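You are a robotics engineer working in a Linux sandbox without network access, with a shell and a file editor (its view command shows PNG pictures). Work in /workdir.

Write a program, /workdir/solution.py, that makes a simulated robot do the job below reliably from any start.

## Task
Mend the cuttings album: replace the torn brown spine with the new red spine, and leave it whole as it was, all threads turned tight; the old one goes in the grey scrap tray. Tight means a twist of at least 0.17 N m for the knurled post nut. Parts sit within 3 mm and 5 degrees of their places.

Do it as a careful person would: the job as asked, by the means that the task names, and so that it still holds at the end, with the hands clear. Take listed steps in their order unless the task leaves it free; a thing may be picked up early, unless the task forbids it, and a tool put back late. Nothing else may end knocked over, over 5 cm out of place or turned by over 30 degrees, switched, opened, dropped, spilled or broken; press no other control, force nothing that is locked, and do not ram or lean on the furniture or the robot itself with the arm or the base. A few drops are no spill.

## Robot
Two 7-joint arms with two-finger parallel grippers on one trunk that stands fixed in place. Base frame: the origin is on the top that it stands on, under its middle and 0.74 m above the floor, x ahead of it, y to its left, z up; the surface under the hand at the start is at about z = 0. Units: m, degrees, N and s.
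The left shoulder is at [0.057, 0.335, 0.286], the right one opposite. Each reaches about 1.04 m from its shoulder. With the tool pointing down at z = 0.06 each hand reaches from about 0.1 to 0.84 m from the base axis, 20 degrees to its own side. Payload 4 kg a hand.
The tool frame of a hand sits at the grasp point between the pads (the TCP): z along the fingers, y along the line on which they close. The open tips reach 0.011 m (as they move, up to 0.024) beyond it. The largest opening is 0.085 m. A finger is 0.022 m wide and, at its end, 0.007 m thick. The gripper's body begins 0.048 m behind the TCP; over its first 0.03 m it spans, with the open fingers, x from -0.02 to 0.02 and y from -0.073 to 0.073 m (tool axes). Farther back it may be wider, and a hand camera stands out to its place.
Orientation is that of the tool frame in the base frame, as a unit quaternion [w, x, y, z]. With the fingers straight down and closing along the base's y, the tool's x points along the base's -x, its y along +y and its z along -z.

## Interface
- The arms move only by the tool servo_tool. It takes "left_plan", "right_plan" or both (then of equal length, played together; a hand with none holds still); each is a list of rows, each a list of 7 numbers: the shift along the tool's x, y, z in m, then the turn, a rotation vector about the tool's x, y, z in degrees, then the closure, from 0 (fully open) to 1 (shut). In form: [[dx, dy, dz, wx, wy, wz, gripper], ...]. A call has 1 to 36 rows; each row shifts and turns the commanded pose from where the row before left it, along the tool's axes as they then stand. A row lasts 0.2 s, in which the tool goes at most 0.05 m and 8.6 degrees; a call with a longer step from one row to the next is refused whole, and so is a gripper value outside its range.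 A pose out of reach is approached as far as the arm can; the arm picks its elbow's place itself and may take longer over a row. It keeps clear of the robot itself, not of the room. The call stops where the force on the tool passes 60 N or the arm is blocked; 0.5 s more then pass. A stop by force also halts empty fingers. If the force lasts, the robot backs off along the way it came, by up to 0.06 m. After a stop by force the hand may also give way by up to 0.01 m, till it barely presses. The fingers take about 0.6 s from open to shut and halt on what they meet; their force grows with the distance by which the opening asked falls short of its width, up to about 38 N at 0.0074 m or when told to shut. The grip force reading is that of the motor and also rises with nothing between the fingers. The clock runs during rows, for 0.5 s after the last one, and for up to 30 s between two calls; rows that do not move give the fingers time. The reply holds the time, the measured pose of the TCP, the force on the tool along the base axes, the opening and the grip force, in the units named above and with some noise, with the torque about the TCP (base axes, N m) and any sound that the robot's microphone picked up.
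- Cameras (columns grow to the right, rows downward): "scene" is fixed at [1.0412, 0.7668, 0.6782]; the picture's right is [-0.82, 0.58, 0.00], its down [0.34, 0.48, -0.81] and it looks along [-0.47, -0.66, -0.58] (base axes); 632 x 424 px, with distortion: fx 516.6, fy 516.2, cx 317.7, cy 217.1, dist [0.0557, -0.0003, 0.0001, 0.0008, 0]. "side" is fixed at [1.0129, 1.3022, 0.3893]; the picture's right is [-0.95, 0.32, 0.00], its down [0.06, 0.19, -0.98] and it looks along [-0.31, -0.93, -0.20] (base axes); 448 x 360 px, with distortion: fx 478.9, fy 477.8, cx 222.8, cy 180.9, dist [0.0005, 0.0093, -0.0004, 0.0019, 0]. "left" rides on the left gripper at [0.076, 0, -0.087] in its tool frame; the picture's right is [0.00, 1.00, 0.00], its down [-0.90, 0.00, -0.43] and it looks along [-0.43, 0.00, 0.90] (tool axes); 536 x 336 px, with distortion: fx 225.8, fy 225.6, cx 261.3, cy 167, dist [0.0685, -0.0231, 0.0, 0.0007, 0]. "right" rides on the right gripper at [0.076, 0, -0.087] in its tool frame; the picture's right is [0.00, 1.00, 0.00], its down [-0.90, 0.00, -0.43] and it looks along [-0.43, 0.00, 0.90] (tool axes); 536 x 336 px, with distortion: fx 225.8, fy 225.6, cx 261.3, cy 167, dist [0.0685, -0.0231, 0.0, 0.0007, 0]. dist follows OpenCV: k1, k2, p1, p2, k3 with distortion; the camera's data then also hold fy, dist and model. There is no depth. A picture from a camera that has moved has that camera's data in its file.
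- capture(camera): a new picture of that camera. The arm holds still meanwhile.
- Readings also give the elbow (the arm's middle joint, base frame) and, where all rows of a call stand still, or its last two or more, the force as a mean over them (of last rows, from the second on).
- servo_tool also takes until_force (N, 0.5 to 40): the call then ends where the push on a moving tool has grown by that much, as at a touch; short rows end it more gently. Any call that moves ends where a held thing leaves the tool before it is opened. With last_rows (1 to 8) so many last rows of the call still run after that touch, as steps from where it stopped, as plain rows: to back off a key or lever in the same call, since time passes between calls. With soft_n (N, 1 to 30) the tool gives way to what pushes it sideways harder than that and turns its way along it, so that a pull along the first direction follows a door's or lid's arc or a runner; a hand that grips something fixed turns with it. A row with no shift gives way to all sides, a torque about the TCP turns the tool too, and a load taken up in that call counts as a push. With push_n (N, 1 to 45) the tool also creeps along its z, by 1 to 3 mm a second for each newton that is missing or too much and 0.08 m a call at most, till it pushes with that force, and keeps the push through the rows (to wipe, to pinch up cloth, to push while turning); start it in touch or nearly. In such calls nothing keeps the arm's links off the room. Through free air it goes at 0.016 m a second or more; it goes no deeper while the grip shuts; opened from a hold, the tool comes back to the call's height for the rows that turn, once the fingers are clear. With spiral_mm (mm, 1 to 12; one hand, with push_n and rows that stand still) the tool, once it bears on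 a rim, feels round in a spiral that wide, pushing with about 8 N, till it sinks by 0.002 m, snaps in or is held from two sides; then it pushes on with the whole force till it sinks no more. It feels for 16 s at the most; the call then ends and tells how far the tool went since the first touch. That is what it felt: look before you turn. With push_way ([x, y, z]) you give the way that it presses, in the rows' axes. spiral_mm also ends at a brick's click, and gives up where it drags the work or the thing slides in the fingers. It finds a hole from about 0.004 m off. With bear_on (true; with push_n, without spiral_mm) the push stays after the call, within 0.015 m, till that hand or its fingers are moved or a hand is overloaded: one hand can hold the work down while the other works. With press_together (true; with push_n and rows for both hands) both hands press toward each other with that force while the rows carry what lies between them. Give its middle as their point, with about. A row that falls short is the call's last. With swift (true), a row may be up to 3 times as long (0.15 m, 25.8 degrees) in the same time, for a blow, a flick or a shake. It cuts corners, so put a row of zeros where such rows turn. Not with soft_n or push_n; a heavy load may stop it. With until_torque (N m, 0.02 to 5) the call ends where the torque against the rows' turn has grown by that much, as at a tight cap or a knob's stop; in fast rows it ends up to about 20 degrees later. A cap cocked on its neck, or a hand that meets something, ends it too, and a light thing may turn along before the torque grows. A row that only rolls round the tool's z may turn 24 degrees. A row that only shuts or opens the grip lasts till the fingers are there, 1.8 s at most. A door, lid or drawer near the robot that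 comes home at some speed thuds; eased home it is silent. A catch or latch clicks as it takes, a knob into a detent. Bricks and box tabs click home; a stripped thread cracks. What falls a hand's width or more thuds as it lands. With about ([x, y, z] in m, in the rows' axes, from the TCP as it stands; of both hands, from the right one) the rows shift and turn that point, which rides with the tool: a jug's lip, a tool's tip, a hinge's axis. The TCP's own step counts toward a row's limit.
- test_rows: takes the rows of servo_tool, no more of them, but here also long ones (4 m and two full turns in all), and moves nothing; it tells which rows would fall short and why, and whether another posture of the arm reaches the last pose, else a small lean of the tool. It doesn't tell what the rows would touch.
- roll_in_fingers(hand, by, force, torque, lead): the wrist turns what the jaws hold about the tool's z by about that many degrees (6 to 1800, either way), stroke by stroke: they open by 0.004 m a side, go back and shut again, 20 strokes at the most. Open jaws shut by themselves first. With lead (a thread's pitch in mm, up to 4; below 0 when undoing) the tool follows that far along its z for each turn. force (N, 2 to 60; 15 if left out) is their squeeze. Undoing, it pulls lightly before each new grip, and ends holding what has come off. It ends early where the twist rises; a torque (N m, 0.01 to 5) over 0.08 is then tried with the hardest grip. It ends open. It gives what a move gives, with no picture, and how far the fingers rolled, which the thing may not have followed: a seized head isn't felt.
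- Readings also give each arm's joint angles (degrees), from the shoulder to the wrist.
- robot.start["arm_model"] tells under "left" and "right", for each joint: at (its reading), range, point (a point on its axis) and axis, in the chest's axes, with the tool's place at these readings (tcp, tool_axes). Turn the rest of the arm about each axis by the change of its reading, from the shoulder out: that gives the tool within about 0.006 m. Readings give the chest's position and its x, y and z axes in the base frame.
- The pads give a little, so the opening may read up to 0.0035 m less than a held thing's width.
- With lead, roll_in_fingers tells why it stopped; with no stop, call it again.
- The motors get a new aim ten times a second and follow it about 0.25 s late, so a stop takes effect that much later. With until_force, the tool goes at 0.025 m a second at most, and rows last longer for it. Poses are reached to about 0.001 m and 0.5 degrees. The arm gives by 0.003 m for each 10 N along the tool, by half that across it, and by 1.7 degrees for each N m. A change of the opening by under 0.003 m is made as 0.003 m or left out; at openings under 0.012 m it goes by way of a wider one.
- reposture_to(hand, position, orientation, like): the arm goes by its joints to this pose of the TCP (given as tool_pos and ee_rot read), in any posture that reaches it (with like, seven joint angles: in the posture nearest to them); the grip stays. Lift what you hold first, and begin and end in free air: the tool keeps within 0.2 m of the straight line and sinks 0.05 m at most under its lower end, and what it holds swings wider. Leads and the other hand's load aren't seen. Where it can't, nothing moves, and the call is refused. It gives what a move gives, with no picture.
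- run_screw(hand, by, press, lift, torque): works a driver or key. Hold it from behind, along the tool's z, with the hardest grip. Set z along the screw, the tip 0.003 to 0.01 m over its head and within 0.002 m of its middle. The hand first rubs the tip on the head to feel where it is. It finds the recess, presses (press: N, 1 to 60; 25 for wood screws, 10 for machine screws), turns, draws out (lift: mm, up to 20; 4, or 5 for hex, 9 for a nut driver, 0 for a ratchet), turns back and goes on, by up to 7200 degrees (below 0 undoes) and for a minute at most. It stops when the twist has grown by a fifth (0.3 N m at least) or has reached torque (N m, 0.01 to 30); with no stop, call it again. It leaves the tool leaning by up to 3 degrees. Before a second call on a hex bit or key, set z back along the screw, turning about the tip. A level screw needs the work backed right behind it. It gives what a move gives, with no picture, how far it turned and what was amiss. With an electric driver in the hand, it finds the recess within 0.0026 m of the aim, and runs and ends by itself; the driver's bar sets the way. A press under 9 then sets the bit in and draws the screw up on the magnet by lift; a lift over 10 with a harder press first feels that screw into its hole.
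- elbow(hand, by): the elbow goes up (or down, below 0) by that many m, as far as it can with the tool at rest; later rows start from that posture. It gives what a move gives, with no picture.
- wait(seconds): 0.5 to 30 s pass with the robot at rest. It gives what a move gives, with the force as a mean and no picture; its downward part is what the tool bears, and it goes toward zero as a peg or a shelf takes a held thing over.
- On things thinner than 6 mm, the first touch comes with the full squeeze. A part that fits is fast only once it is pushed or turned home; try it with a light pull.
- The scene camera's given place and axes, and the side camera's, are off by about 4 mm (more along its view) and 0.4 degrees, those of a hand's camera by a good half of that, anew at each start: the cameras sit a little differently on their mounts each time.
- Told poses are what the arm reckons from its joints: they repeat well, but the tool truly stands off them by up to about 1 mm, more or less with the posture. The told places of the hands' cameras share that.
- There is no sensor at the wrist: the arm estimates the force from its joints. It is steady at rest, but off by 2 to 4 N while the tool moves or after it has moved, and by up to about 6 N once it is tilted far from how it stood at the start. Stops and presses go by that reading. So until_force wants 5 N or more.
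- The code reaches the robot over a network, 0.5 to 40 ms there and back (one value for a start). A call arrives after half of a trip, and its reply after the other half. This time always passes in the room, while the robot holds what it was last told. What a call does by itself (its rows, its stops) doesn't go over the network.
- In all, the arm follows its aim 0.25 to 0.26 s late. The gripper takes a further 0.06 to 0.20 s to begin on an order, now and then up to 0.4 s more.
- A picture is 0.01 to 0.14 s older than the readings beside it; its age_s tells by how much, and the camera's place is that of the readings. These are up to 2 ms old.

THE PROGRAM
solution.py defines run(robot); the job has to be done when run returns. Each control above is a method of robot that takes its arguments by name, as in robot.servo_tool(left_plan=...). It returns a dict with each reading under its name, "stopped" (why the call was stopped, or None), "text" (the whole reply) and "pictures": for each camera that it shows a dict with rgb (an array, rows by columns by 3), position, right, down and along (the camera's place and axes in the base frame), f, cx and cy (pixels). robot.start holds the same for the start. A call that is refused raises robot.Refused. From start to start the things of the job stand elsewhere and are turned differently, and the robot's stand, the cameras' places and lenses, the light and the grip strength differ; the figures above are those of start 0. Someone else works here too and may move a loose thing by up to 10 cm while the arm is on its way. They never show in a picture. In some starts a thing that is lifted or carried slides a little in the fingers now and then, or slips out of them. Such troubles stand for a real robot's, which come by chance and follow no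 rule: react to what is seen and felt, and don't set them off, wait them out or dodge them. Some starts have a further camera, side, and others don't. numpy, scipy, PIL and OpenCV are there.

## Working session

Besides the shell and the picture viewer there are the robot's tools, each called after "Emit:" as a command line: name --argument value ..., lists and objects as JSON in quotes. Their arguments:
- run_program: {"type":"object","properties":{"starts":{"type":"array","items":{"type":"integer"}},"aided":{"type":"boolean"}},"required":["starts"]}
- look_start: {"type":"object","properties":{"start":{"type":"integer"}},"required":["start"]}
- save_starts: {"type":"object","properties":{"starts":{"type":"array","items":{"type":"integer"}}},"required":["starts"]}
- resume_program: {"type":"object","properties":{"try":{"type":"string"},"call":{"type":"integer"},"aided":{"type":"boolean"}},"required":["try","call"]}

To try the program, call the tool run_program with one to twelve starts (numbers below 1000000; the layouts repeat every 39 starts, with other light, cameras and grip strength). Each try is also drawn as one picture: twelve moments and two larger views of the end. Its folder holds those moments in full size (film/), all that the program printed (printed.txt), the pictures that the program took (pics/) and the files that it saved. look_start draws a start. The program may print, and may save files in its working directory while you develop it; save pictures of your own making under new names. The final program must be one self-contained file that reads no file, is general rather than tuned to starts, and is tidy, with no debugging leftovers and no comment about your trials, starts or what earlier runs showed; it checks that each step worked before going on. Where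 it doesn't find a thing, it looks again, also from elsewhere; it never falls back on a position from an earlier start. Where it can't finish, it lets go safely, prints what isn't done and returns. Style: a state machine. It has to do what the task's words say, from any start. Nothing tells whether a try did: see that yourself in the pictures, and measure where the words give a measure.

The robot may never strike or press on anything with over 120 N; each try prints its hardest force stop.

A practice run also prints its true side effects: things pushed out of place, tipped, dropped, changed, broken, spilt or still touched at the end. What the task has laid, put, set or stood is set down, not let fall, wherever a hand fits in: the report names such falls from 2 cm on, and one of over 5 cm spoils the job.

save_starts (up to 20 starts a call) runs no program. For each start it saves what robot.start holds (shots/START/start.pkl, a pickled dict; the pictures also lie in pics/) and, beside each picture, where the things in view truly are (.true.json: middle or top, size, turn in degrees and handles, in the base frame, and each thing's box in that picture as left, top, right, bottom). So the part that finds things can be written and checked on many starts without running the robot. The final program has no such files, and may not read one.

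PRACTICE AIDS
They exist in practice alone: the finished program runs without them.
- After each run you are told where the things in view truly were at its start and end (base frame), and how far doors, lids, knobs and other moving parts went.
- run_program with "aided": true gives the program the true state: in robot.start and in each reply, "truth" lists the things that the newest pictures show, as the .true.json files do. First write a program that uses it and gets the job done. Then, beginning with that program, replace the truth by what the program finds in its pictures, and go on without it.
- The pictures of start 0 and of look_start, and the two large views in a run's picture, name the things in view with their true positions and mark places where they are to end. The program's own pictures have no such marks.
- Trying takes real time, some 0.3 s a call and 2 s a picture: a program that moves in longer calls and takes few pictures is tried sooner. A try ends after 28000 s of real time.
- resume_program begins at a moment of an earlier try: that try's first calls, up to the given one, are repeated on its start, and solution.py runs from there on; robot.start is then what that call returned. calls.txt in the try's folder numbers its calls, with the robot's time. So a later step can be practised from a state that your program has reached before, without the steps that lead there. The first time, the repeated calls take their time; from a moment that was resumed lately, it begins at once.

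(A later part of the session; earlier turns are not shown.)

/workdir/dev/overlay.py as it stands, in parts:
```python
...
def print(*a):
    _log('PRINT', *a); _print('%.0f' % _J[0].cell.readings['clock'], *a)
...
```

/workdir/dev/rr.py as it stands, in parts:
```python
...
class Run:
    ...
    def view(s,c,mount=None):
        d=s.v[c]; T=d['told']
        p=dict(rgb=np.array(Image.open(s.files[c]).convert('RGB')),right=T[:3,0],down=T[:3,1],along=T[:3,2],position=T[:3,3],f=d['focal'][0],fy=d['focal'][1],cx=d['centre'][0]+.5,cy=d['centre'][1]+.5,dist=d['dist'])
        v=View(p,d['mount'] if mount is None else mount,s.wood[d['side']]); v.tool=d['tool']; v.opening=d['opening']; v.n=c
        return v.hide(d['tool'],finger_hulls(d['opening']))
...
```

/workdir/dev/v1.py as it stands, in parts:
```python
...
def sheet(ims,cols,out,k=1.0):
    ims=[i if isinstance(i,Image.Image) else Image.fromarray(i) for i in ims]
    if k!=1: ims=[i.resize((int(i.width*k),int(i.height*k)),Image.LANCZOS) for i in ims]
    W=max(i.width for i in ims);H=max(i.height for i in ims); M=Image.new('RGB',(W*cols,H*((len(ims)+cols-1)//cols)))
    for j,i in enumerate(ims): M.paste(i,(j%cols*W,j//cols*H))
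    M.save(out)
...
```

```bash
cd /workdir; grep -n -A12 "DROP red" runs/017_start59*/log.txt | cut -c1-150 | head -40; grep -n -A3 "DROP red" runs/017_start68*/log.txt | cut -c1-150; grep -n -B3 -A3 "DROP brown" runs/017_start72*/log.txt | cut -c1-150; ls runs/017_start59*/
```

```text
145- 825.7 #415    fit167 album loose 0.98 d -0.1 0.2 -0.0 y-0.1 p0.0 r0.0
146- 832.4 #422    fit170 album loose 1.00 d 0.2 -0.4 -0.0 y-0.0 p0.0 r0.0
147- 832.4 #422   around brown spine -1.5 1.3 -1.4 y0.0 p0.1 r0.1
148: 835.6 #424   DROP brown spine hoist in album frame -1.4 0.7 57.7 y0.0 p0.0 r0.0
149- 838.1 #427 PRINT Trouble while putting the brown spine in the tray: the brown spine slipped out of the fingers.
150- 838.1 #427 RECOVER
151- 838.1 #427   release brown spine lost
calls.txt
film
film.png
log.txt
moves.txt
pics
printed.txt
rec.pkl
solution.py
```

```bash
cd /workdir; grep -a -n -B12 -A8 "red spine slipped" runs/017_start59*/log.txt | cut -c1-150; grep -a -n -B8 -A3 "red spine slipped" runs/017_start68*/log.txt | cut -c1-150; grep -a -n  "DROP" runs/017_start72*/log.txt runs/017_start68*/log.txt  runs/017_start59*/log.txt| cut -c1-190
```

```text
131- 715.3 #318    fit161 brown tray 0.79 d -2.7 -7.3 -0.9 y-0.3 p1.8 r-0.0
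132- 715.3 #318    fit162 brown tray 0.27 d 6.1 -2.7 -0.1 y-0.5 p-0.2 r0.2
133- 715.3 #318    fit163 brown tray 0.68 d 1.4 -5.1 -0.7 y-1.6 p1.6 r-0.6
134- 715.3 #318    fit164 brown tray 0.31 d -3.8 -3.4 -0.2 y-0.4 p1.7 r-0.5
135- 715.3 #318    fit165 brown tray 0.86 d -1.6 -3.6 -1.9 y0.5 p1.8 r0.1
136- 715.3 #318 FIT_SPINE
137- 729.5 #328    fit170 red unknown 0.92 d 5.5 0.2 1.0 y-0.2 p0.0 r-6.1
138- 729.5 #328   identify red spine True loose 502.4 306.1 42.0 y71.8 p0.1 r1.9
139- 729.5 #328   plan red spine left (0, 0, 0)
140- 731.3 #331    fit173 red loose 0.97 d 0.0 0.1 -1.0 y0.0 p-0.7 r-1.8
141- 737.8 #337   around red spine -0.6 -0.4 0.1 y0.2 p0.0 r0.0
142- 743.9 #340    servo l  stopped in row 4 (left hand): the held thing left the tool; the comman z121.5 w36.4 F [-0.6, -1.5, -2.3] J3,7 -3 103
143: 743.9 #340 PRINT Trouble while fitting the red spine: the red spine slipped out of the fingers.
144- 743.9 #340 RECOVER
145- 743.9 #340   release red spine lost
146- 762.5 #355    fit178 album loose 0.96 d -0.4 0.0 -0.1 y0.0 p0.0 r0.0
147- 762.5 #355   identify album True loose 611.2 30.3 0.0 y111.4 p0.0 r0.0
148- 774.0 #365    fit183 red lost 0.28 d 14.9 -8.2 -9.1 y1.1 p1.2 r-5.8
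149- 774.0 #365    fit184 red lost 0.24 d -10.9 -2.0 2.1 y1.1 p-0.9 r-3.5
150- 774.0 #365    fit185 red lost 0.23 d -14.4 7.3 -8.1 y1.2 p-0.2 r-10.1
151- 774.0 #365    fit186 red lost 0.30 d -4.9 0.6 -2.9 y1.2 p-0.7 r11.5
115- 694.0 #283   release red spine park
116- 696.8 #285   plan red spine left (0, 0, 0)
117- 699.3 #289    fit149 album loose 0.96 d 0.4 -0.2 0.6 y0.1 p0.0 r0.0
118- 699.3 #289    fit150 red park 0.99 d 0.9 1.0 -0.6 y-0.1 p0.0 r-0.0
119- 705.8 #295   around red spine -0.2 -0.4 0.3 y-0.0 p0.2 r-0.1
120- 709.4 #299    fit153 red hand 0.99 d 0.0 0.2 -0.6 y0.1 p-0.5 r0.5
121- 709.4 #299   held red spine True 0.0 2.2 -16.0 y0.1 p-0.5 r0.5 w43.7
122- 720.8 #308    servo l  stopped in row 1 (left hand): the held thing left the tool; the comman z122.0 w35.0 F [0.4, 0.0, 1.3] J3,7 -21 67
123: 720.8 #308 PRINT Trouble while fitting the red spine: the red spine slipped out of the fingers.
124- 720.8 #308 RECOVER
125- 720.8 #308   release red spine lost
126- 733.2 #320    fit158 album loose 0.98 d -0.4 0.3 0.3 y-0.1 p0.0 r0.0
runs/017_start72/log.txt:19: 277.6 #82   DROP post nut carry in album frame 76.0 3.6 86.3 y160.1 p-1.1 r0.9
runs/017_start72/log.txt:148: 835.6 #424   DROP brown spine hoist in album frame -1.4 0.7 57.7 y0.0 p0.0 r0.0
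runs/017_start59/log.txt:38: 506.1 #127   DROP post nut carry in album frame -75.5 11.7 87.6 y154.3 p-0.4 r-0.0
```

```bash
cd /workdir; python3 - <<'E'
exec(open('/workdir/dev/rr.py').read())
ims=[]
for name,t in (('017_start59',340),('017_start68',308),('017_start72',481)):
    R=Run(name); cs=[c for c in R.v if c>t][:8]; print(name,cs)
    ims+=[R.view(c).rgb.astype(np.uint8) for c in cs[2:4]]
sheet(ims,2,'tmp/a.png',1.3)
E
```

```text
017_start59 [350, 355, 360, 365, 371, 372, 377, 381]
017_start68 [315, 320, 326, 332, 338, 339, 342, 346]
017_start72 [492, 497, 502, 507, 512, 513, 517, 522]
```

View /workdir/tmp/a.png

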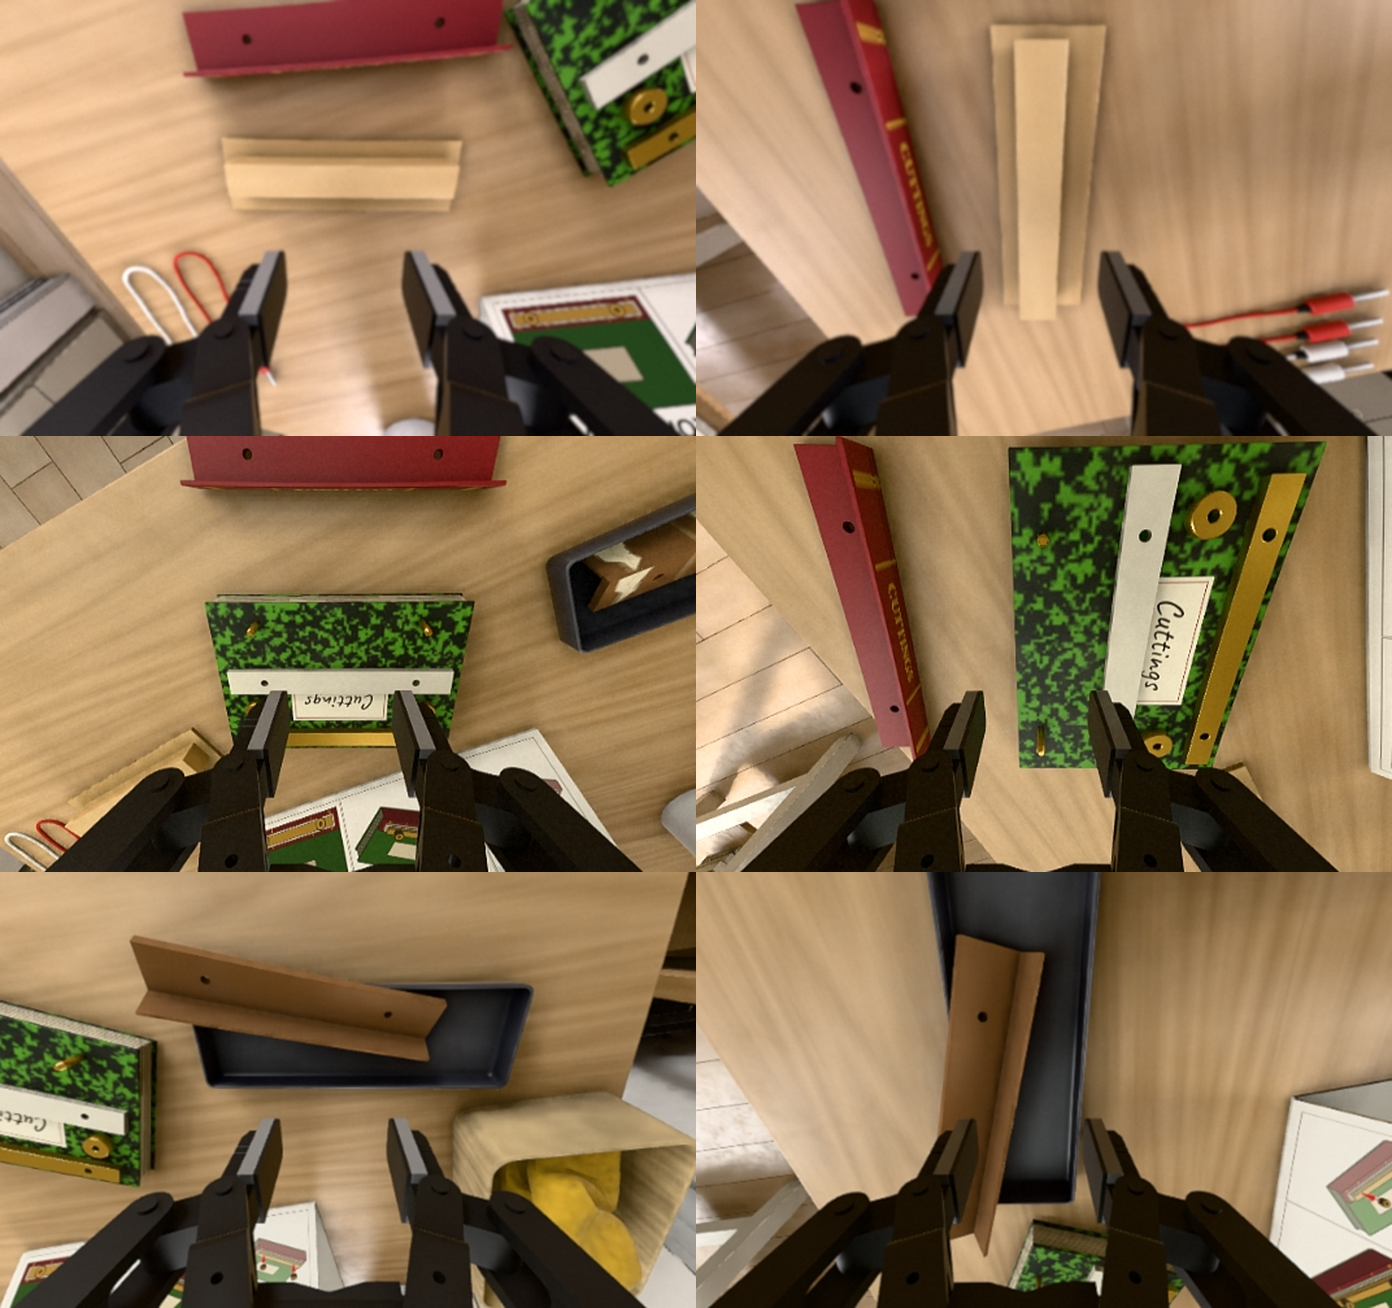

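```bash
cd /workdir; grep -a -B22 -A22 "no nut between" runs/017_start60*/log.txt | cut -c1-190; echo; grep -a -B10 -A12 "does not come free" runs/017_start70*/log.txt | cut -c1-170
```

```text
1170.5 #632    roll_ l 900.0  z84.8 w37.6 F [0.0, -0.6, 0.8] J3,7 -47 158
1200.6 #637    roll_ l 146.0 the twist at the wrist rose to the torque asked for z84.7 w37.2 F [-0.2, 1.9, 0.8] J3,7 -28 84
1202.9 #640    fit429 album loose 0.99 d -0.3 0.4 0.3 y0.4 p0.0 r0.0
1202.9 #640    fit430 nut tight 0.90 d 0.2 -0.1 0.0 y0.0 p0.0 r0.0
1202.9 #640   plan post nut left (45, 0, 0)
1211.6 #647    fit433 album loose 0.97 d 0.6 0.0 -0.8 y-0.0 p0.0 r0.0
1211.6 #647    fit434 nut park 0.92 d -0.2 -0.6 0.0 y0.0 p0.0 r0.0
1218.8 #653   around post nut 0.4 -0.4 0.4 y0.1 p0.2 r-0.1
1225.1 #657    fit437 nut hand 0.90 d -0.0 -0.3 0.1 y-0.0 p-0.8 r1.1
1225.1 #657   held post nut True -0.2 -0.2 -15.4 y-45.0 p-0.8 r1.1 w24.8
1230.1 #664    fit440 nut hand 0.96 d 0.1 -0.4 0.4 y-0.0 p-0.1 r1.5
1230.1 #664   held post nut True -0.4 -0.5 -15.0 y-45.0 p-1.0 r2.7 w24.8
1230.1 #664    fit441 album loose 0.84 d -1.6 -0.2 0.2 y-0.4 p0.0 r0.0
1233.7 #670    fit444 nut hand 0.95 d -0.2 -0.1 0.3 y-0.0 p-0.4 r0.7
1233.7 #670   held post nut True -0.7 -0.4 -14.7 y-45.0 p-1.4 r3.3 w24.8
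1233.7 #670    fit445 album loose 0.86 d 0.0 -0.2 0.1 y-0.1 p0.0 r0.0
1237.7 #675    servo l  stopped in row 3 (left hand): the force on the tool changed by as much z85.0 w24.8 F [0.5, -0.4, -3.9] J3,7 16 -9
1237.7 #675   lowered True 0.1 -0.8 1.3 y-0.2 p0.2 r0.1
1258.7 #676    roll_ l 300.0  z89.0 w37.6 F [0.5, -0.1, 1.0] J3,7 -15 98
1320.6 #681    roll_ l 780.0  z87.7 w37.6 F [-0.8, -0.1, 2.0] J3,7 -26 157
1350.0 #686    roll_ l 70.0 the grip shut on nothing z93.2 w0.0 F [-0.6, 1.0, 0.2] J3,7 -12 68
1352.0 #687    roll_ l 0.0 the jaws are shut, and hold nothing z93.2 w0.0 F [-0.6, 1.0, 0.2] J3,7 -12 68
1352.0 #687 PRINT Trouble while turning the post nuts tight: there is no nut between the fingers.
1352.0 #687 RECOVER
1365.9 #700    fit450 album loose 1.00 d -0.7 0.2 -0.1 y0.1 p0.0 r0.0
1365.9 #700   identify album True loose 610.1 34.8 0.0 y118.1 p0.0 r0.0
1377.0 #711    fit455 nut lost 0.87 d 0.7 -0.4 0.6 y-0.4 p-6.4 r7.4
1377.0 #711    fit456 nut lost 0.87 d 0.8 -0.4 -5.5 y-0.3 p-6.0 r7.1
1377.0 #711    fit457 nut lost 0.00 d 0.4 -1.0 -1.0 y-0.0 p-0.2 r0.3
1377.0 #711    fit458 nut lost 0.00 d 0.0 0.0 0.0 y0.0 p0.0 r0.0
1377.0 #711    fit459 nut lost 0.00 d 0.0 0.0 0.0 y0.0 p0.0 r0.0
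1377.0 #711    fit460 nut lost 0.00 d 0.0 0.0 0.0 y0.0 p0.0 r0.0
1377.0 #711    fit461 nut lost 0.38 d 4.5 -0.3 1.1 y-0.0 p-0.4 r0.5
1377.0 #711    fit462 nut lost 0.40 d 5.6 2.4 2.4 y0.0 p0.1 r2.0
1377.0 #711    fit463 nut lost 0.87 d -1.6 -1.1 8.5 y-0.4 p-6.4 r7.4
1377.0 #711    fit464 nut lost 0.88 d 4.2 2.1 -5.1 y-0.2 p5.1 r-5.2
1377.0 #711    fit465 nut lost 0.87 d 3.2 0.3 -5.5 y-0.3 p-6.1 r7.1
1377.0 #711   identify post nut True seat 645.4 -31.4 64.0 y118.1 p0.0 r0.0
1377.0 #711 DO_UP_NUTS
1377.0 #711   plan post nut left (60, 0, 0)
1380.8 #715    fit468 album loose 0.98 d 0.6 0.3 0.0 y0.1 p0.0 r0.0
1387.2 #722    fit471 album loose 0.98 d 0.1 -0.3 0.0 y-0.2 p0.0 r0.0
1387.2 #722   around post nut 0.4 -0.3 -0.2 y0.2 p-0.2 r-0.3
1408.6 #723    roll_ l 300.0  z78.1 w37.2 F [-0.7, 1.4, 0.7] J3,7 -16 85
1474.8 #728    roll_ l 632.0 the twist at the wrist rose to the torque asked for z78.0 w36.4 F [0.5, 1.0, 0.9] J3,7 -2 9

 843.9 #438    servo l  stopped in row 7 (left hand): the force on the tool changed by as much z40.5 w61.2 F [-0.3, 1.1, 1.2] J3,7 -11 78
 846.9 #440    servo l  stopped in row 7 (left hand): the force on the tool changed by as much z35.2 w54.0 F [-0.1, 0.1, 2.3] J3,7 -11 79
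 848.4 #441   plan red spine left (180, 0, 0.06)
 851.1 #444    fit245 red loose 0.77 d -1.5 1.5 -1.3 y0.6 p0.6 r-0.1
 851.1 #444    fit246 red loose 0.77 d -6.5 1.4 -1.2 y0.6 p0.6 r-0.1
 851.1 #444    fit247 red loose 0.77 d 3.5 1.5 -1.3 y0.6 p0.6 r-0.2
 851.1 #444    fit248 red loose 0.65 d -1.5 -1.8 -1.3 y-0.6 p0.7 r1.3
 851.1 #444    fit249 red loose 0.77 d -1.5 6.4 -1.2 y0.6 p0.6 r0.0
 858.4 #450    servo l  stopped in row 8 (left hand): the force on the tool changed by as much z33.1 w61.2 F [-1.1, 0.2, 2.0] J3,7 -12 69
 860.6 #452   around red spine -0.0 -0.8 3.4 y0.0 p-0.1 r0.4
 867.5 #454 PRINT Trouble while fitting the red spine: the red spine does not come free.
 867.5 #454 RECOVER
 875.2 #463    fit252 red hand 0.81 d 1.3 -2.1 0.1 y-0.0 p-0.0 r-2.1
 875.2 #463    fit253 red hand 0.59 d -1.3 1.8 -0.3 y-0.4 p0.6 r1.8
 875.2 #463    fit254 red hand 0.68 d 1.7 -1.1 1.6 y-2.5 p-3.9 r3.6
 875.2 #463    fit255 red hand 0.84 d 1.2 0.2 -1.6 y-0.7 p3.7 r1.7
 875.2 #463    fit256 red hand 0.81 d 1.3 -2.1 0.2 y0.0 p-3.0 r-2.1
 875.2 #463    fit257 red hand 0.75 d 1.3 -0.5 -4.4 y-1.4 p-0.5 r5.0
 875.2 #463    fit258 red hand 0.84 d 0.8 0.2 3.1 y-0.8 p-3.8 r1.8
 875.2 #463    fit259 red hand 0.63 d 1.5 0.0 -3.7 y-1.1 p2.9 r4.3
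 875.2 #463    fit260 red hand 0.32 d -8.1 0.4 -0.0 y-0.3 p0.3 r0.9
 875.2 #463    fit261 red hand 0.41 d -6.6 0.5 -0.2 y-0.8 p3.2 r5.3
 875.2 #463   held red spine True 58.8 -8.2 -7.7 y178.2 p2.8 r-18.3 w47.6
```

```bash
cd /workdir; for d in runs/01[567]*; do echo -n "${d:5} "; grep -a -A200 DO_UP_NUTS $d/log.txt | grep -a -E "roll_|servo .*changed" | sed -E 's/.*roll_ . ([0-9.-]+) .*z([0-9.]+) .*J3,7 (\S+) (\S+)/\1:\2/; s/.*servo.* z([0-9.]+) .*/[\1]/' | tr '\n' ' ' | sed 's/\.0:/:/g'; echo; done; sed -n '/^67[5-9] /p;/^68[0-7] /p' runs/017_start60*/moves.txt | cut -c1-260
```

```text
015_start39 [83.7] 300:83.3 820:82.8 784:82.1 [84.4] 300:83.9 800:82.9 810:79.8 
015_start41 [84.4] 300:83.8 810:82.5 810:80.4 [84.5] 300:83.3 820:81.3 840:79.6 1:79.6 
015_start43 [85.0] 300:84.4 830:82.4 784:78.7 [84.8] 300:83.8 810:81.9 810:80.2 
015_start44 [83.2] 300:82.9 830:81.9 784:79.6 [83.6] 300:83.0 830:81.0 784:79.1 
015_start48 [84.4] 300:83.3 820:81.5 791:79.6 [83.6] 300:83.0 830:81.8 785:80.2 
015_start50 300:81.7 800:82.1 810:81.8 [85.0] 300:84.3 790:82.9 810:81.0 
015_start57 300:82.5 810:80.3 720:78.4 187:78.5 300:82.7 800:80.1 810:78.8 
015_start61 [83.7] 300:83.4 810:82.4 810:81.3 [84.3] 300:83.8 810:82.9 809:82.2 
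015_start64 [84.1] 300:84.0 820:82.1 784:80.7 [83.9] 300:82.7 800:80.8 810:79.4 
015_start65 [84.4] 300:83.8 800:81.5 810:79.0 [85.3] 300:84.4 800:82.6 810:79.5 
015_start69 
015_start71 [84.7] 300:84.2 810:82.4 784:80.8 [84.4] 300:84.0 800:81.8 810:79.8 1:84.5 
016_start40 [84.6] 300:83.7 810:81.4 810:79.3 [84.3] 300:83.6 790:81.3 811:80.6 
016_start42 300:83.2 800:80.9 810:80.2 300:82.6 800:81.6 810:80.6 
016_start46 [83.8] 300:83.1 830:80.5 784:79.9 [83.7] 300:82.5 810:79.1 810:77.0 
016_start47 [83.9] 300:83.4 810:81.5 809:79.2 300:82.5 800:79.6 866:78.1 1:77.9 
016_start49 [84.4] 300:83.9 830:81.7 784:79.1 [83.9] 300:82.9 820:81.4 856:78.6 2:78.2 
016_start51 [84.6] 300:84.1 820:81.5 784:79.6 [85.0] 300:84.2 820:82.6 785:80.0 
016_start52 [84.0] 300:83.4 820:80.2 784:78.4 [84.6] 300:83.5 780:81.5 836:80.0 
016_start53 [84.0] 300:83.4 810:81.2 785:79.2 [84.3] 300:83.7 850:80.8 774:78.9 
016_start54 [84.1] 300:83.1 830:80.3 784:79.6 [84.9] 300:85.2 820:83.6 800:82.5 
016_start55 [83.5] 300:83.2 810:81.3 785:79.0 [84.3] 300:83.8 800:82.4 810:80.3 
016_start56 [84.5] 300:84.1 810:81.0 810:78.5 300:84.0 800:81.9 810:79.9 
016_start58 [83.3] 300:83.2 840:81.7 784:79.5 [84.8] 300:84.5 830:80.1 818:78.1 
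017_start59 
017_start60 [84.5] 300:88.4 810:86.9 900:84.8 146:84.7 [85.0] 300:89.0 780:87.7 70:93.2 0:93.2 300:78.1 632:78.0 
017_start62 
017_start63 
017_start66 
017_start67 [84.6] 300:83.7 810:82.3 784:81.0 [84.6] 300:84.1 800:81.8 811:80.7 
017_start68 
017_start70 [84.4] 300:84.1 820:83.4 830:80.7 1:81.0 [83.9] 300:83.6 800:81.8 865:79.4 1:79.6 
017_start72 
017_start73 [63.8] [64.0] [75.9] [75.9] [76.9] [77.0] [63.7] [64.1] [76.4] [75.6] [73.6] [75.5] [63.6] [64.1] [77.3] [70.0] [72.9] [72.2] [63.4] [64.1] [77.0] [77.9] [75.0] [72.2] [63.5] [63.9] [76.8] [77.1] [75.5] [74.8] [63.4] [76.1] [72.2] [76.4] [76.5] [62.9] [63.5] [77.0] [77.9] [76.9] [77.3] [62.9] [63.8] [76.8] [75.4] [75.7] [76.7] [62.8] [63.7] [77.2] [70.0] [77.2] [77.4] [62.8] [76.4] [70.5] [77.4] [78.1] 
675 1237.7 servo l n5 | 644.2 -30.5 85.0 y162.8 p3.4 r-1.1 | e 0.8 -0.8 -4.3 y0.1 p0.1 r-0.3 | J [ 38  62  16  46 -13  70  -9] el [0.36 0.11 0.48] F [0.5, -0.4, -3.9] w24.8 ["left joints allow a turn about the tool's z of: [200.0, -180.0]", "stopped in row 3 (
676 1258.7 roll_ l n0 | 645.5 -28.1 89.0 y42.7 p-3.0 r-2.3 | e  | J [ 28  62 -15  45  17  71  98] el [0.39 0.16 0.48] F [0.5, -0.1, 1.0] w37.6 ['fingers rolled: 300.0', 'strokes: 3']
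677 1259.6 servo l n1 | 645.3 -31.1 89.9 y42.7 p0.5 r0.1 | e 0.2 -0.3 -0.9 y-0.0 p0.5 r-0.1 | J [ 27  66 -16  36  15  79 100] el [0.4  0.16 0.46] F [-0.8, 0.8, 1.1] w37.6 ["left joints allow a turn about the tool's z of: [80.0, -290.0]"]
678 1260.3 servo l n1 | 645.2 -30.5 88.6 y42.7 p-0.2 r-0.1 | e -0.1 0.2 0.4 y-0.0 p-0.2 r0.1 | J [ 27  66 -16  38  15  78 100] el [0.4  0.16 0.46] F [-1.2, 1.1, 0.9] w37.6 ["left joints allow a turn about the tool's z of: [80.0, -290.0]"]
679 1261.0 servo l n1 | 645.3 -30.5 88.7 y42.7 p-0.2 r-0.1 | e -0.2 0.1 0.3 y-0.0 p-0.2 r0.1 | J [ 27  66 -16  38  15  78 100] el [0.4  0.16 0.46] F [-1.2, 1.1, 0.9] w37.6 ["left joints allow a turn about the tool's z of: [80.0, -290.0]"]
680 1261.7 servo l n1 | 645.0 -31.8 89.6 y42.7 p-0.0 r0.4 | e 0.9 -0.6 -0.6 y-0.0 p-0.0 r-0.4 | J [ 27  66 -16  36  15  79 100] el [0.4  0.16 0.46] F [-0.9, 1.6, 1.2] w37.6 ["left joints allow a turn about the tool's z of: [80.0, -290.0]"]
681 1320.6 roll_ l n0 | 645.3 -31.0 87.7 y-17.7 p-0.0 r0.7 | e  | J [ 25  67 -26  36  25  80 157] el [0.41 0.17 0.45] F [-0.8, -0.1, 2.0] w37.6 ['fingers rolled: 780.0', 'strokes: 5']
682 1321.3 servo l n1 | 644.3 -30.7 86.9 y-17.7 p0.2 r-0.1 | e 0.9 -0.3 0.8 y0.0 p0.2 r0.1 | J [ 24  67 -26  37  24  79 157] el [0.41 0.18 0.45] F [0.2, 0.3, 2.0] w37.6 ["left joints allow a turn about the tool's z of: [20.0, -350.0]"]
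683 1322.2 servo l n1 | 645.5 -31.0 87.8 y-17.7 p0.0 r0.2 | e -0.3 -0.2 -0.1 y-0.0 p0.0 r-0.2 | J [ 25  67 -26  36  25  80 157] el [0.41 0.17 0.45] F [0.4, 0.3, 1.4] w37.6 ["left joints allow a turn about the tool's z of: [20.0, -350.0]"]
684 1322.9 servo l n1 | 645.6 -30.8 87.8 y-17.7 p0.1 r-0.2 | e -0.4 0.0 -0.1 y0.0 p0.1 r0.2 | J [ 24  67 -26  37  24  80 158] el [0.41 0.18 0.45] F [-0.1, 0.1, 1.2] w37.6 ["left joints allow a turn about the tool's z of: [20.0, -350.0]"]
685 1323.6 servo l n1 | 644.6 -30.4 87.6 y-17.7 p0.1 r-0.2 | e 0.7 0.1 0.1 y0.0 p0.1 r0.2 | J [ 24  67 -26  37  24  79 157] el [0.41 0.18 0.45] F [-0.1, 0.3, 0.8] w37.6 ["left joints allow a turn about the tool's z of: [20.0, -350.0]"]
686 1350.0 roll_ l n0 | 644.7 -30.8 93.2 y76.3 p0.5 r-1.0 | e  | J [ 28  64 -12  40  11  76  68] el [0.4  0.16 0.47] F [-0.6, 1.0, 0.2] w0.0 ['fingers rolled: 70.0', 'strokes: 2', 'stopped: the grip shut on nothing']
687 1352.0 roll_ l n0 | 644.7 -30.8 93.2 y76.3 p0.5 r-1.0 | e  | J [ 28  64 -12  40  11  76  68] el [0.4  0.16 0.47] F [-0.6, 1.0, 0.2] w0.0 ['fingers rolled: 0.0', 'strokes: 0', 'stopped: the jaws are shut, and hold nothing']
```

```bash
cd /workdir; python3 - <<'E'
import glob,re,numpy as np
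for d in sorted(glob.glob('runs/01[567]*')):
    out=[]
    for l in open(d+'/log.txt',errors='replace'):
        m=re.search(r'held post nut (\w+) (\S+) (\S+) (\S+) y(\S+) p(\S+) r(\S+)',l)
        if m: out.append('%.0f,%.0f/%.0f'%(float(m[2]),float(m[4])+15,np.hypot(float(m[6]),float(m[7]))))
        if 'release post' in l or ('roll_' in l and ' 300.0' in l): out.append('|')
    print(d[9:],' '.join(out).replace('-0','0'))
E
```

```text
start39 1,-2/0 0,-2/2 | 0,-3/1 0,-3/2 | 0,1/1 0,1/3 0,1/4 0,1/4 | 0,0/1 0,0/3 |
start41 0,-3/0 0,-3/1 | 0,-3/1 0,-3/1 | 0,1/1 0,1/2 -1,2/3 -1,2/3 | 0,0/1 0,0/2 -1,0/3 |
start43 0,-1/1 0,-1/1 | 0,-1/1 0,0/2 | 0,-1/2 -1,0/3 -1,0/4 | -1,-2/1 -1,-1/2 |
start44 0,-2/1 0,-2/0 | 0,-1/1 0,0/1 | 0,2/2 0,2/2 0,2/2 | 0,1/2 0,1/3 -1,1/3 -1,2/4 |
start48 0,-4/0 0,-4/0 | 0,-2/1 0,-1/2 | -1,0/1 -2,0/2 -2,1/3 -2,1/3 -2,1/3 | 0,0/1 -1,1/2 -1,1/3 |
start50 0,0/1 0,-2/2 | 0,0/2 0,0/3 | 0,0/1 0,0/3 -1,1/4 -1,1/4 -1,1/4 | 0,0/1 0,0/2 |
start57 2,-5/1 0,-3/3 | 0,-2/1 0,-1/2 | 0,0/2 0,0/2 0,0/3 0,-1/4 0,0/5 0,0/5 | 0,-1/2 0,-1/3 0,-1/4 0,-1/4 0,-1/5 0,-1/5 |
start61 0,-2/1 0,-1/2 | 1,-4/1 0,-3/2 | 0,0/1 -1,0/3 -1,0/3 -1,1/4 -2,1/3 -2,1/3 | 1,-1/0 1,-1/1 |
start64 0,-1/1 0,-1/2 | 0,-1/2 0,-1/3 | 0,0/2 0,0/3 -1,1/4 | 0,0/1 0,0/3 |
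start65 0,-2/1 0,-2/2 | 0,-2/2 | -1,-1/1 -1,-1/1 -1,0/1 | 0,-1/2 -1,0/3 -1,0/4 | 0,0/1 0,0/2 |
start69 2,-3/2 1,-3/3 | 0,-2/2 0,-1/2 |
start71 0,-1/1 0,-1/2 | 1,-2/2 0,-3/3 | 0,0/1 0,0/2 | -1,0/2 -1,0/3 -1,0/4 -1,0/4 -1,0/5 |
start40 2,-5/1 0,-3/2 | 2,-5/0 0,-3/2 | 0,1/1 0,1/2 0,0/2 0,0/3 | -1,1/2 -1,1/3 -1,1/4 |
start42 -1,-1/1 -1,-2/2 | 1,-2/1 1,-2/1 | -1,-1/1 -1,0/2 -1,0/3 -1,0/3 | 0,-1/1 -1,0/3 |
start46 0,-2/1 -1,-1/2 | 1,0/1 0,1/3 | -1,1/2 -1,1/3 -1,1/3 -1,1/4 | 0,0/1 0,1/3 0,1/4 |
start47 0,-4/1 1,-6/1 | 0,-3/0 0,-3/2 | -1,1/0 -1,1/2 | 1,0/1 0,0/3 |
start49 1,-4/1 0,-3/1 | 1,-2/1 0,-1/1 | -1,-1/2 -1,0/3 -1,0/3 | 0,2/2 0,2/3 0,2/3 |
start51 0,-2/1 1,-3/1 | 1,-3/1 1,-4/2 | 0,-1/1 -1,0/2 -1,0/3 -1,0/3 | 0,-2/1 0,-2/2 0,-1/3 -1,-1/3 -1,-1/4 |
start52 1,-1/2 0,0/3 | 2,-3/0 | -1,-3/0 -1,-3/1 | 0,0/2 0,0/3 | 1,-1/1 -1,1/2 0,0/3 |
start53 1,-2/1 0,-2/2 | 0,-2/2 0,-2/3 | 0,-1/1 0,0/3 0,0/3 | -1,0/2 0,-1/2 |
start54 0,-3/1 0,-2/2 | 1,-2/2 0,-2/3 | 0,1/1 0,1/3 | 0,0/1 0,0/3 0,0/4 |
start55 1,-2/1 1,-5/3 | 0,-2/2 0,-2/3 | 1,1/1 0,1/2 0,1/3 0,1/4 | 1,-1/1 0,0/3 0,0/4 |
start56 0,-3/1 1,-4/1 | 0,-3/1 -1,-1/2 | 0,0/2 -1,0/3 -1,1/4 -1,1/4 -1,1/4 | 1,-1/1 0,-1/1 |
start58 1,-5/1 1,-7/0 | 0,-4/0 0,-2/1 | 0,0/2 -1,1/3 -1,1/3 | 0,-1/1 -1,-1/2 |
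start59 2,-4/0 1,-2/2 | -1,1/1 | | 0,1/1 0,1/0 |
start60 2,-1/1 | 0,-1/0 0,-1/0 | -1,-1/1 -1,-2/2 | 0,0/2 0,0/3 0,0/4 | 0,0/1 0,0/3 -1,0/4 | |
start62 
start63 1,-4/0 0,-2/2 |
start66 1,-2/1 0,-2/2 |
start67 1,-2/1 0,-1/2 | 1,-2/1 0,-2/2 | 0,0/1 | 0,0/2 0,0/2 0,0/3 0,0/3 0,0/3 | 1,-1/0 0,0/2 0,0/3 |
start68 0,0/1 1,-1/3 | 0,-1/1 0,-4/3 |
start70 2,-7/0 0,-4/2 | 0,-1/0 | 0,0/2 0,0/3 | 0,0/2 0,1/4 0,0/4 | -1,2/0 -1,1/2 -1,1/3 -1,1/4 -1,1/4 |
start72 0,-1/2 | 0,0/1 0,0/2 | 0,-1/1 0,0/2 |
start73 0,-1/2 | 0,0/0 0,0/0 | 1,-3/1 0,-3/2 | 0,0/1 |
```

```bash
cd /workdir; for d in runs/01[67]*; do echo -n "${d:9} "; sed '/LIFT_BAR/q' $d/log.txt | grep -a -E "roll_|slipped|DROP" | sed -E 's/.*roll_ . ([0-9.-]+) .*z([0-9.]+) .*J3,7 (\S+) (\S+)/\1:\2/; s/.*slipped.*/SLIP/; s/.*DROP.*/DROP/' | tr '\n' ' ' | sed 's/\.0:/:/g'; echo; done; grep -a "come off" runs/016_start58*/moves.txt | cut -c150-500; grep -a -h "slipped" runs/01[56]*/printed.txt | cut -d' ' -f2- | sort | uniq -c
```

```text
start40 -770:81.8 -720:85.1 -540:91.9 -731:81.3 -720:84.0 -540:91.2 
start42 -751:82.1 -720:84.4 -540:90.0 -761:80.8 -710:82.8 -540:90.3 
start46 -781:80.8 -710:82.9 -540:89.5 -761:81.1 -720:82.2 -540:88.4 
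start47 -930:82.5 -710:85.3 -370:91.1 -751:82.3 -720:83.3 -540:90.4 
start49 -950:83.7 -720:85.8 -360:91.4 -761:81.0 -720:82.6 -540:89.5 
start51 -930:82.4 -720:84.8 -360:91.3 -751:82.5 -720:84.5 -540:92.2 
start52 -761:80.3 -720:81.7 -540:88.4 -731:80.3 -720:82.6 -540:89.1 SLIP 
start53 -741:81.3 -720:84.2 -540:90.7 -960:81.8 -720:83.0 -360:89.8 
start54 -771:81.3 -720:84.5 -540:91.3 -760:81.5 -720:82.9 -540:89.9 
start55 -761:80.9 -720:84.1 -540:90.6 -741:80.7 -720:83.5 -540:90.2 
start56 -751:81.2 -720:83.5 -540:90.2 -930:82.0 -720:84.4 -360:90.9 
start58 -781:82.0 -720:85.3 -540:93.3 -950:82.9 -720:84.8 -360:91.0 
start59 -761:82.0 -720:83.9 -540:90.9 -741:80.0 -720:82.6 -540:88.6 DROP SLIP SLIP 
start60 -940:81.2 -720:82.3 -350:89.2 DROP SLIP -741:81.5 -720:84.2 -540:90.7 
start62 
start63 -711:81.5 -720:84.4 -540:90.8 
start66 -711:81.1 -710:83.4 -550:89.9 
start67 -751:80.2 -720:83.3 -540:90.3 -741:81.9 -720:83.2 -540:90.5 
start68 -761:81.2 -720:82.3 -540:88.1 -751:81.9 -720:82.2 -540:89.2 
start70 -930:83.2 -720:85.2 -360:91.9 -741:80.6 -720:83.0 -540:89.9 DROP SLIP 
start72 -751:82.3 -720:84.1 -540:89.5 DROP SLIP -950:80.4 -720:82.5 -360:88.1 
start73 -751:81.0 -720:84.4 -540:90.7 DROP SLIP -741:82.4 -720:84.2 -540:91.6 
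ingers rolled: -540.0', 'strokes: 4', 'stopped: it has come off its thread and is still held']
fingers rolled: -360.0', 'strokes: 3', 'stopped: it has come off its thread and is still held']
      4 Trouble while fitting the red spine: the red spine slipped out of the fingers.
      1 Trouble while putting the clamp bar back: the clamp bar slipped out of the fingers.
      2 Trouble while taking the post nuts off: the post nut slipped out of the fingers.
```

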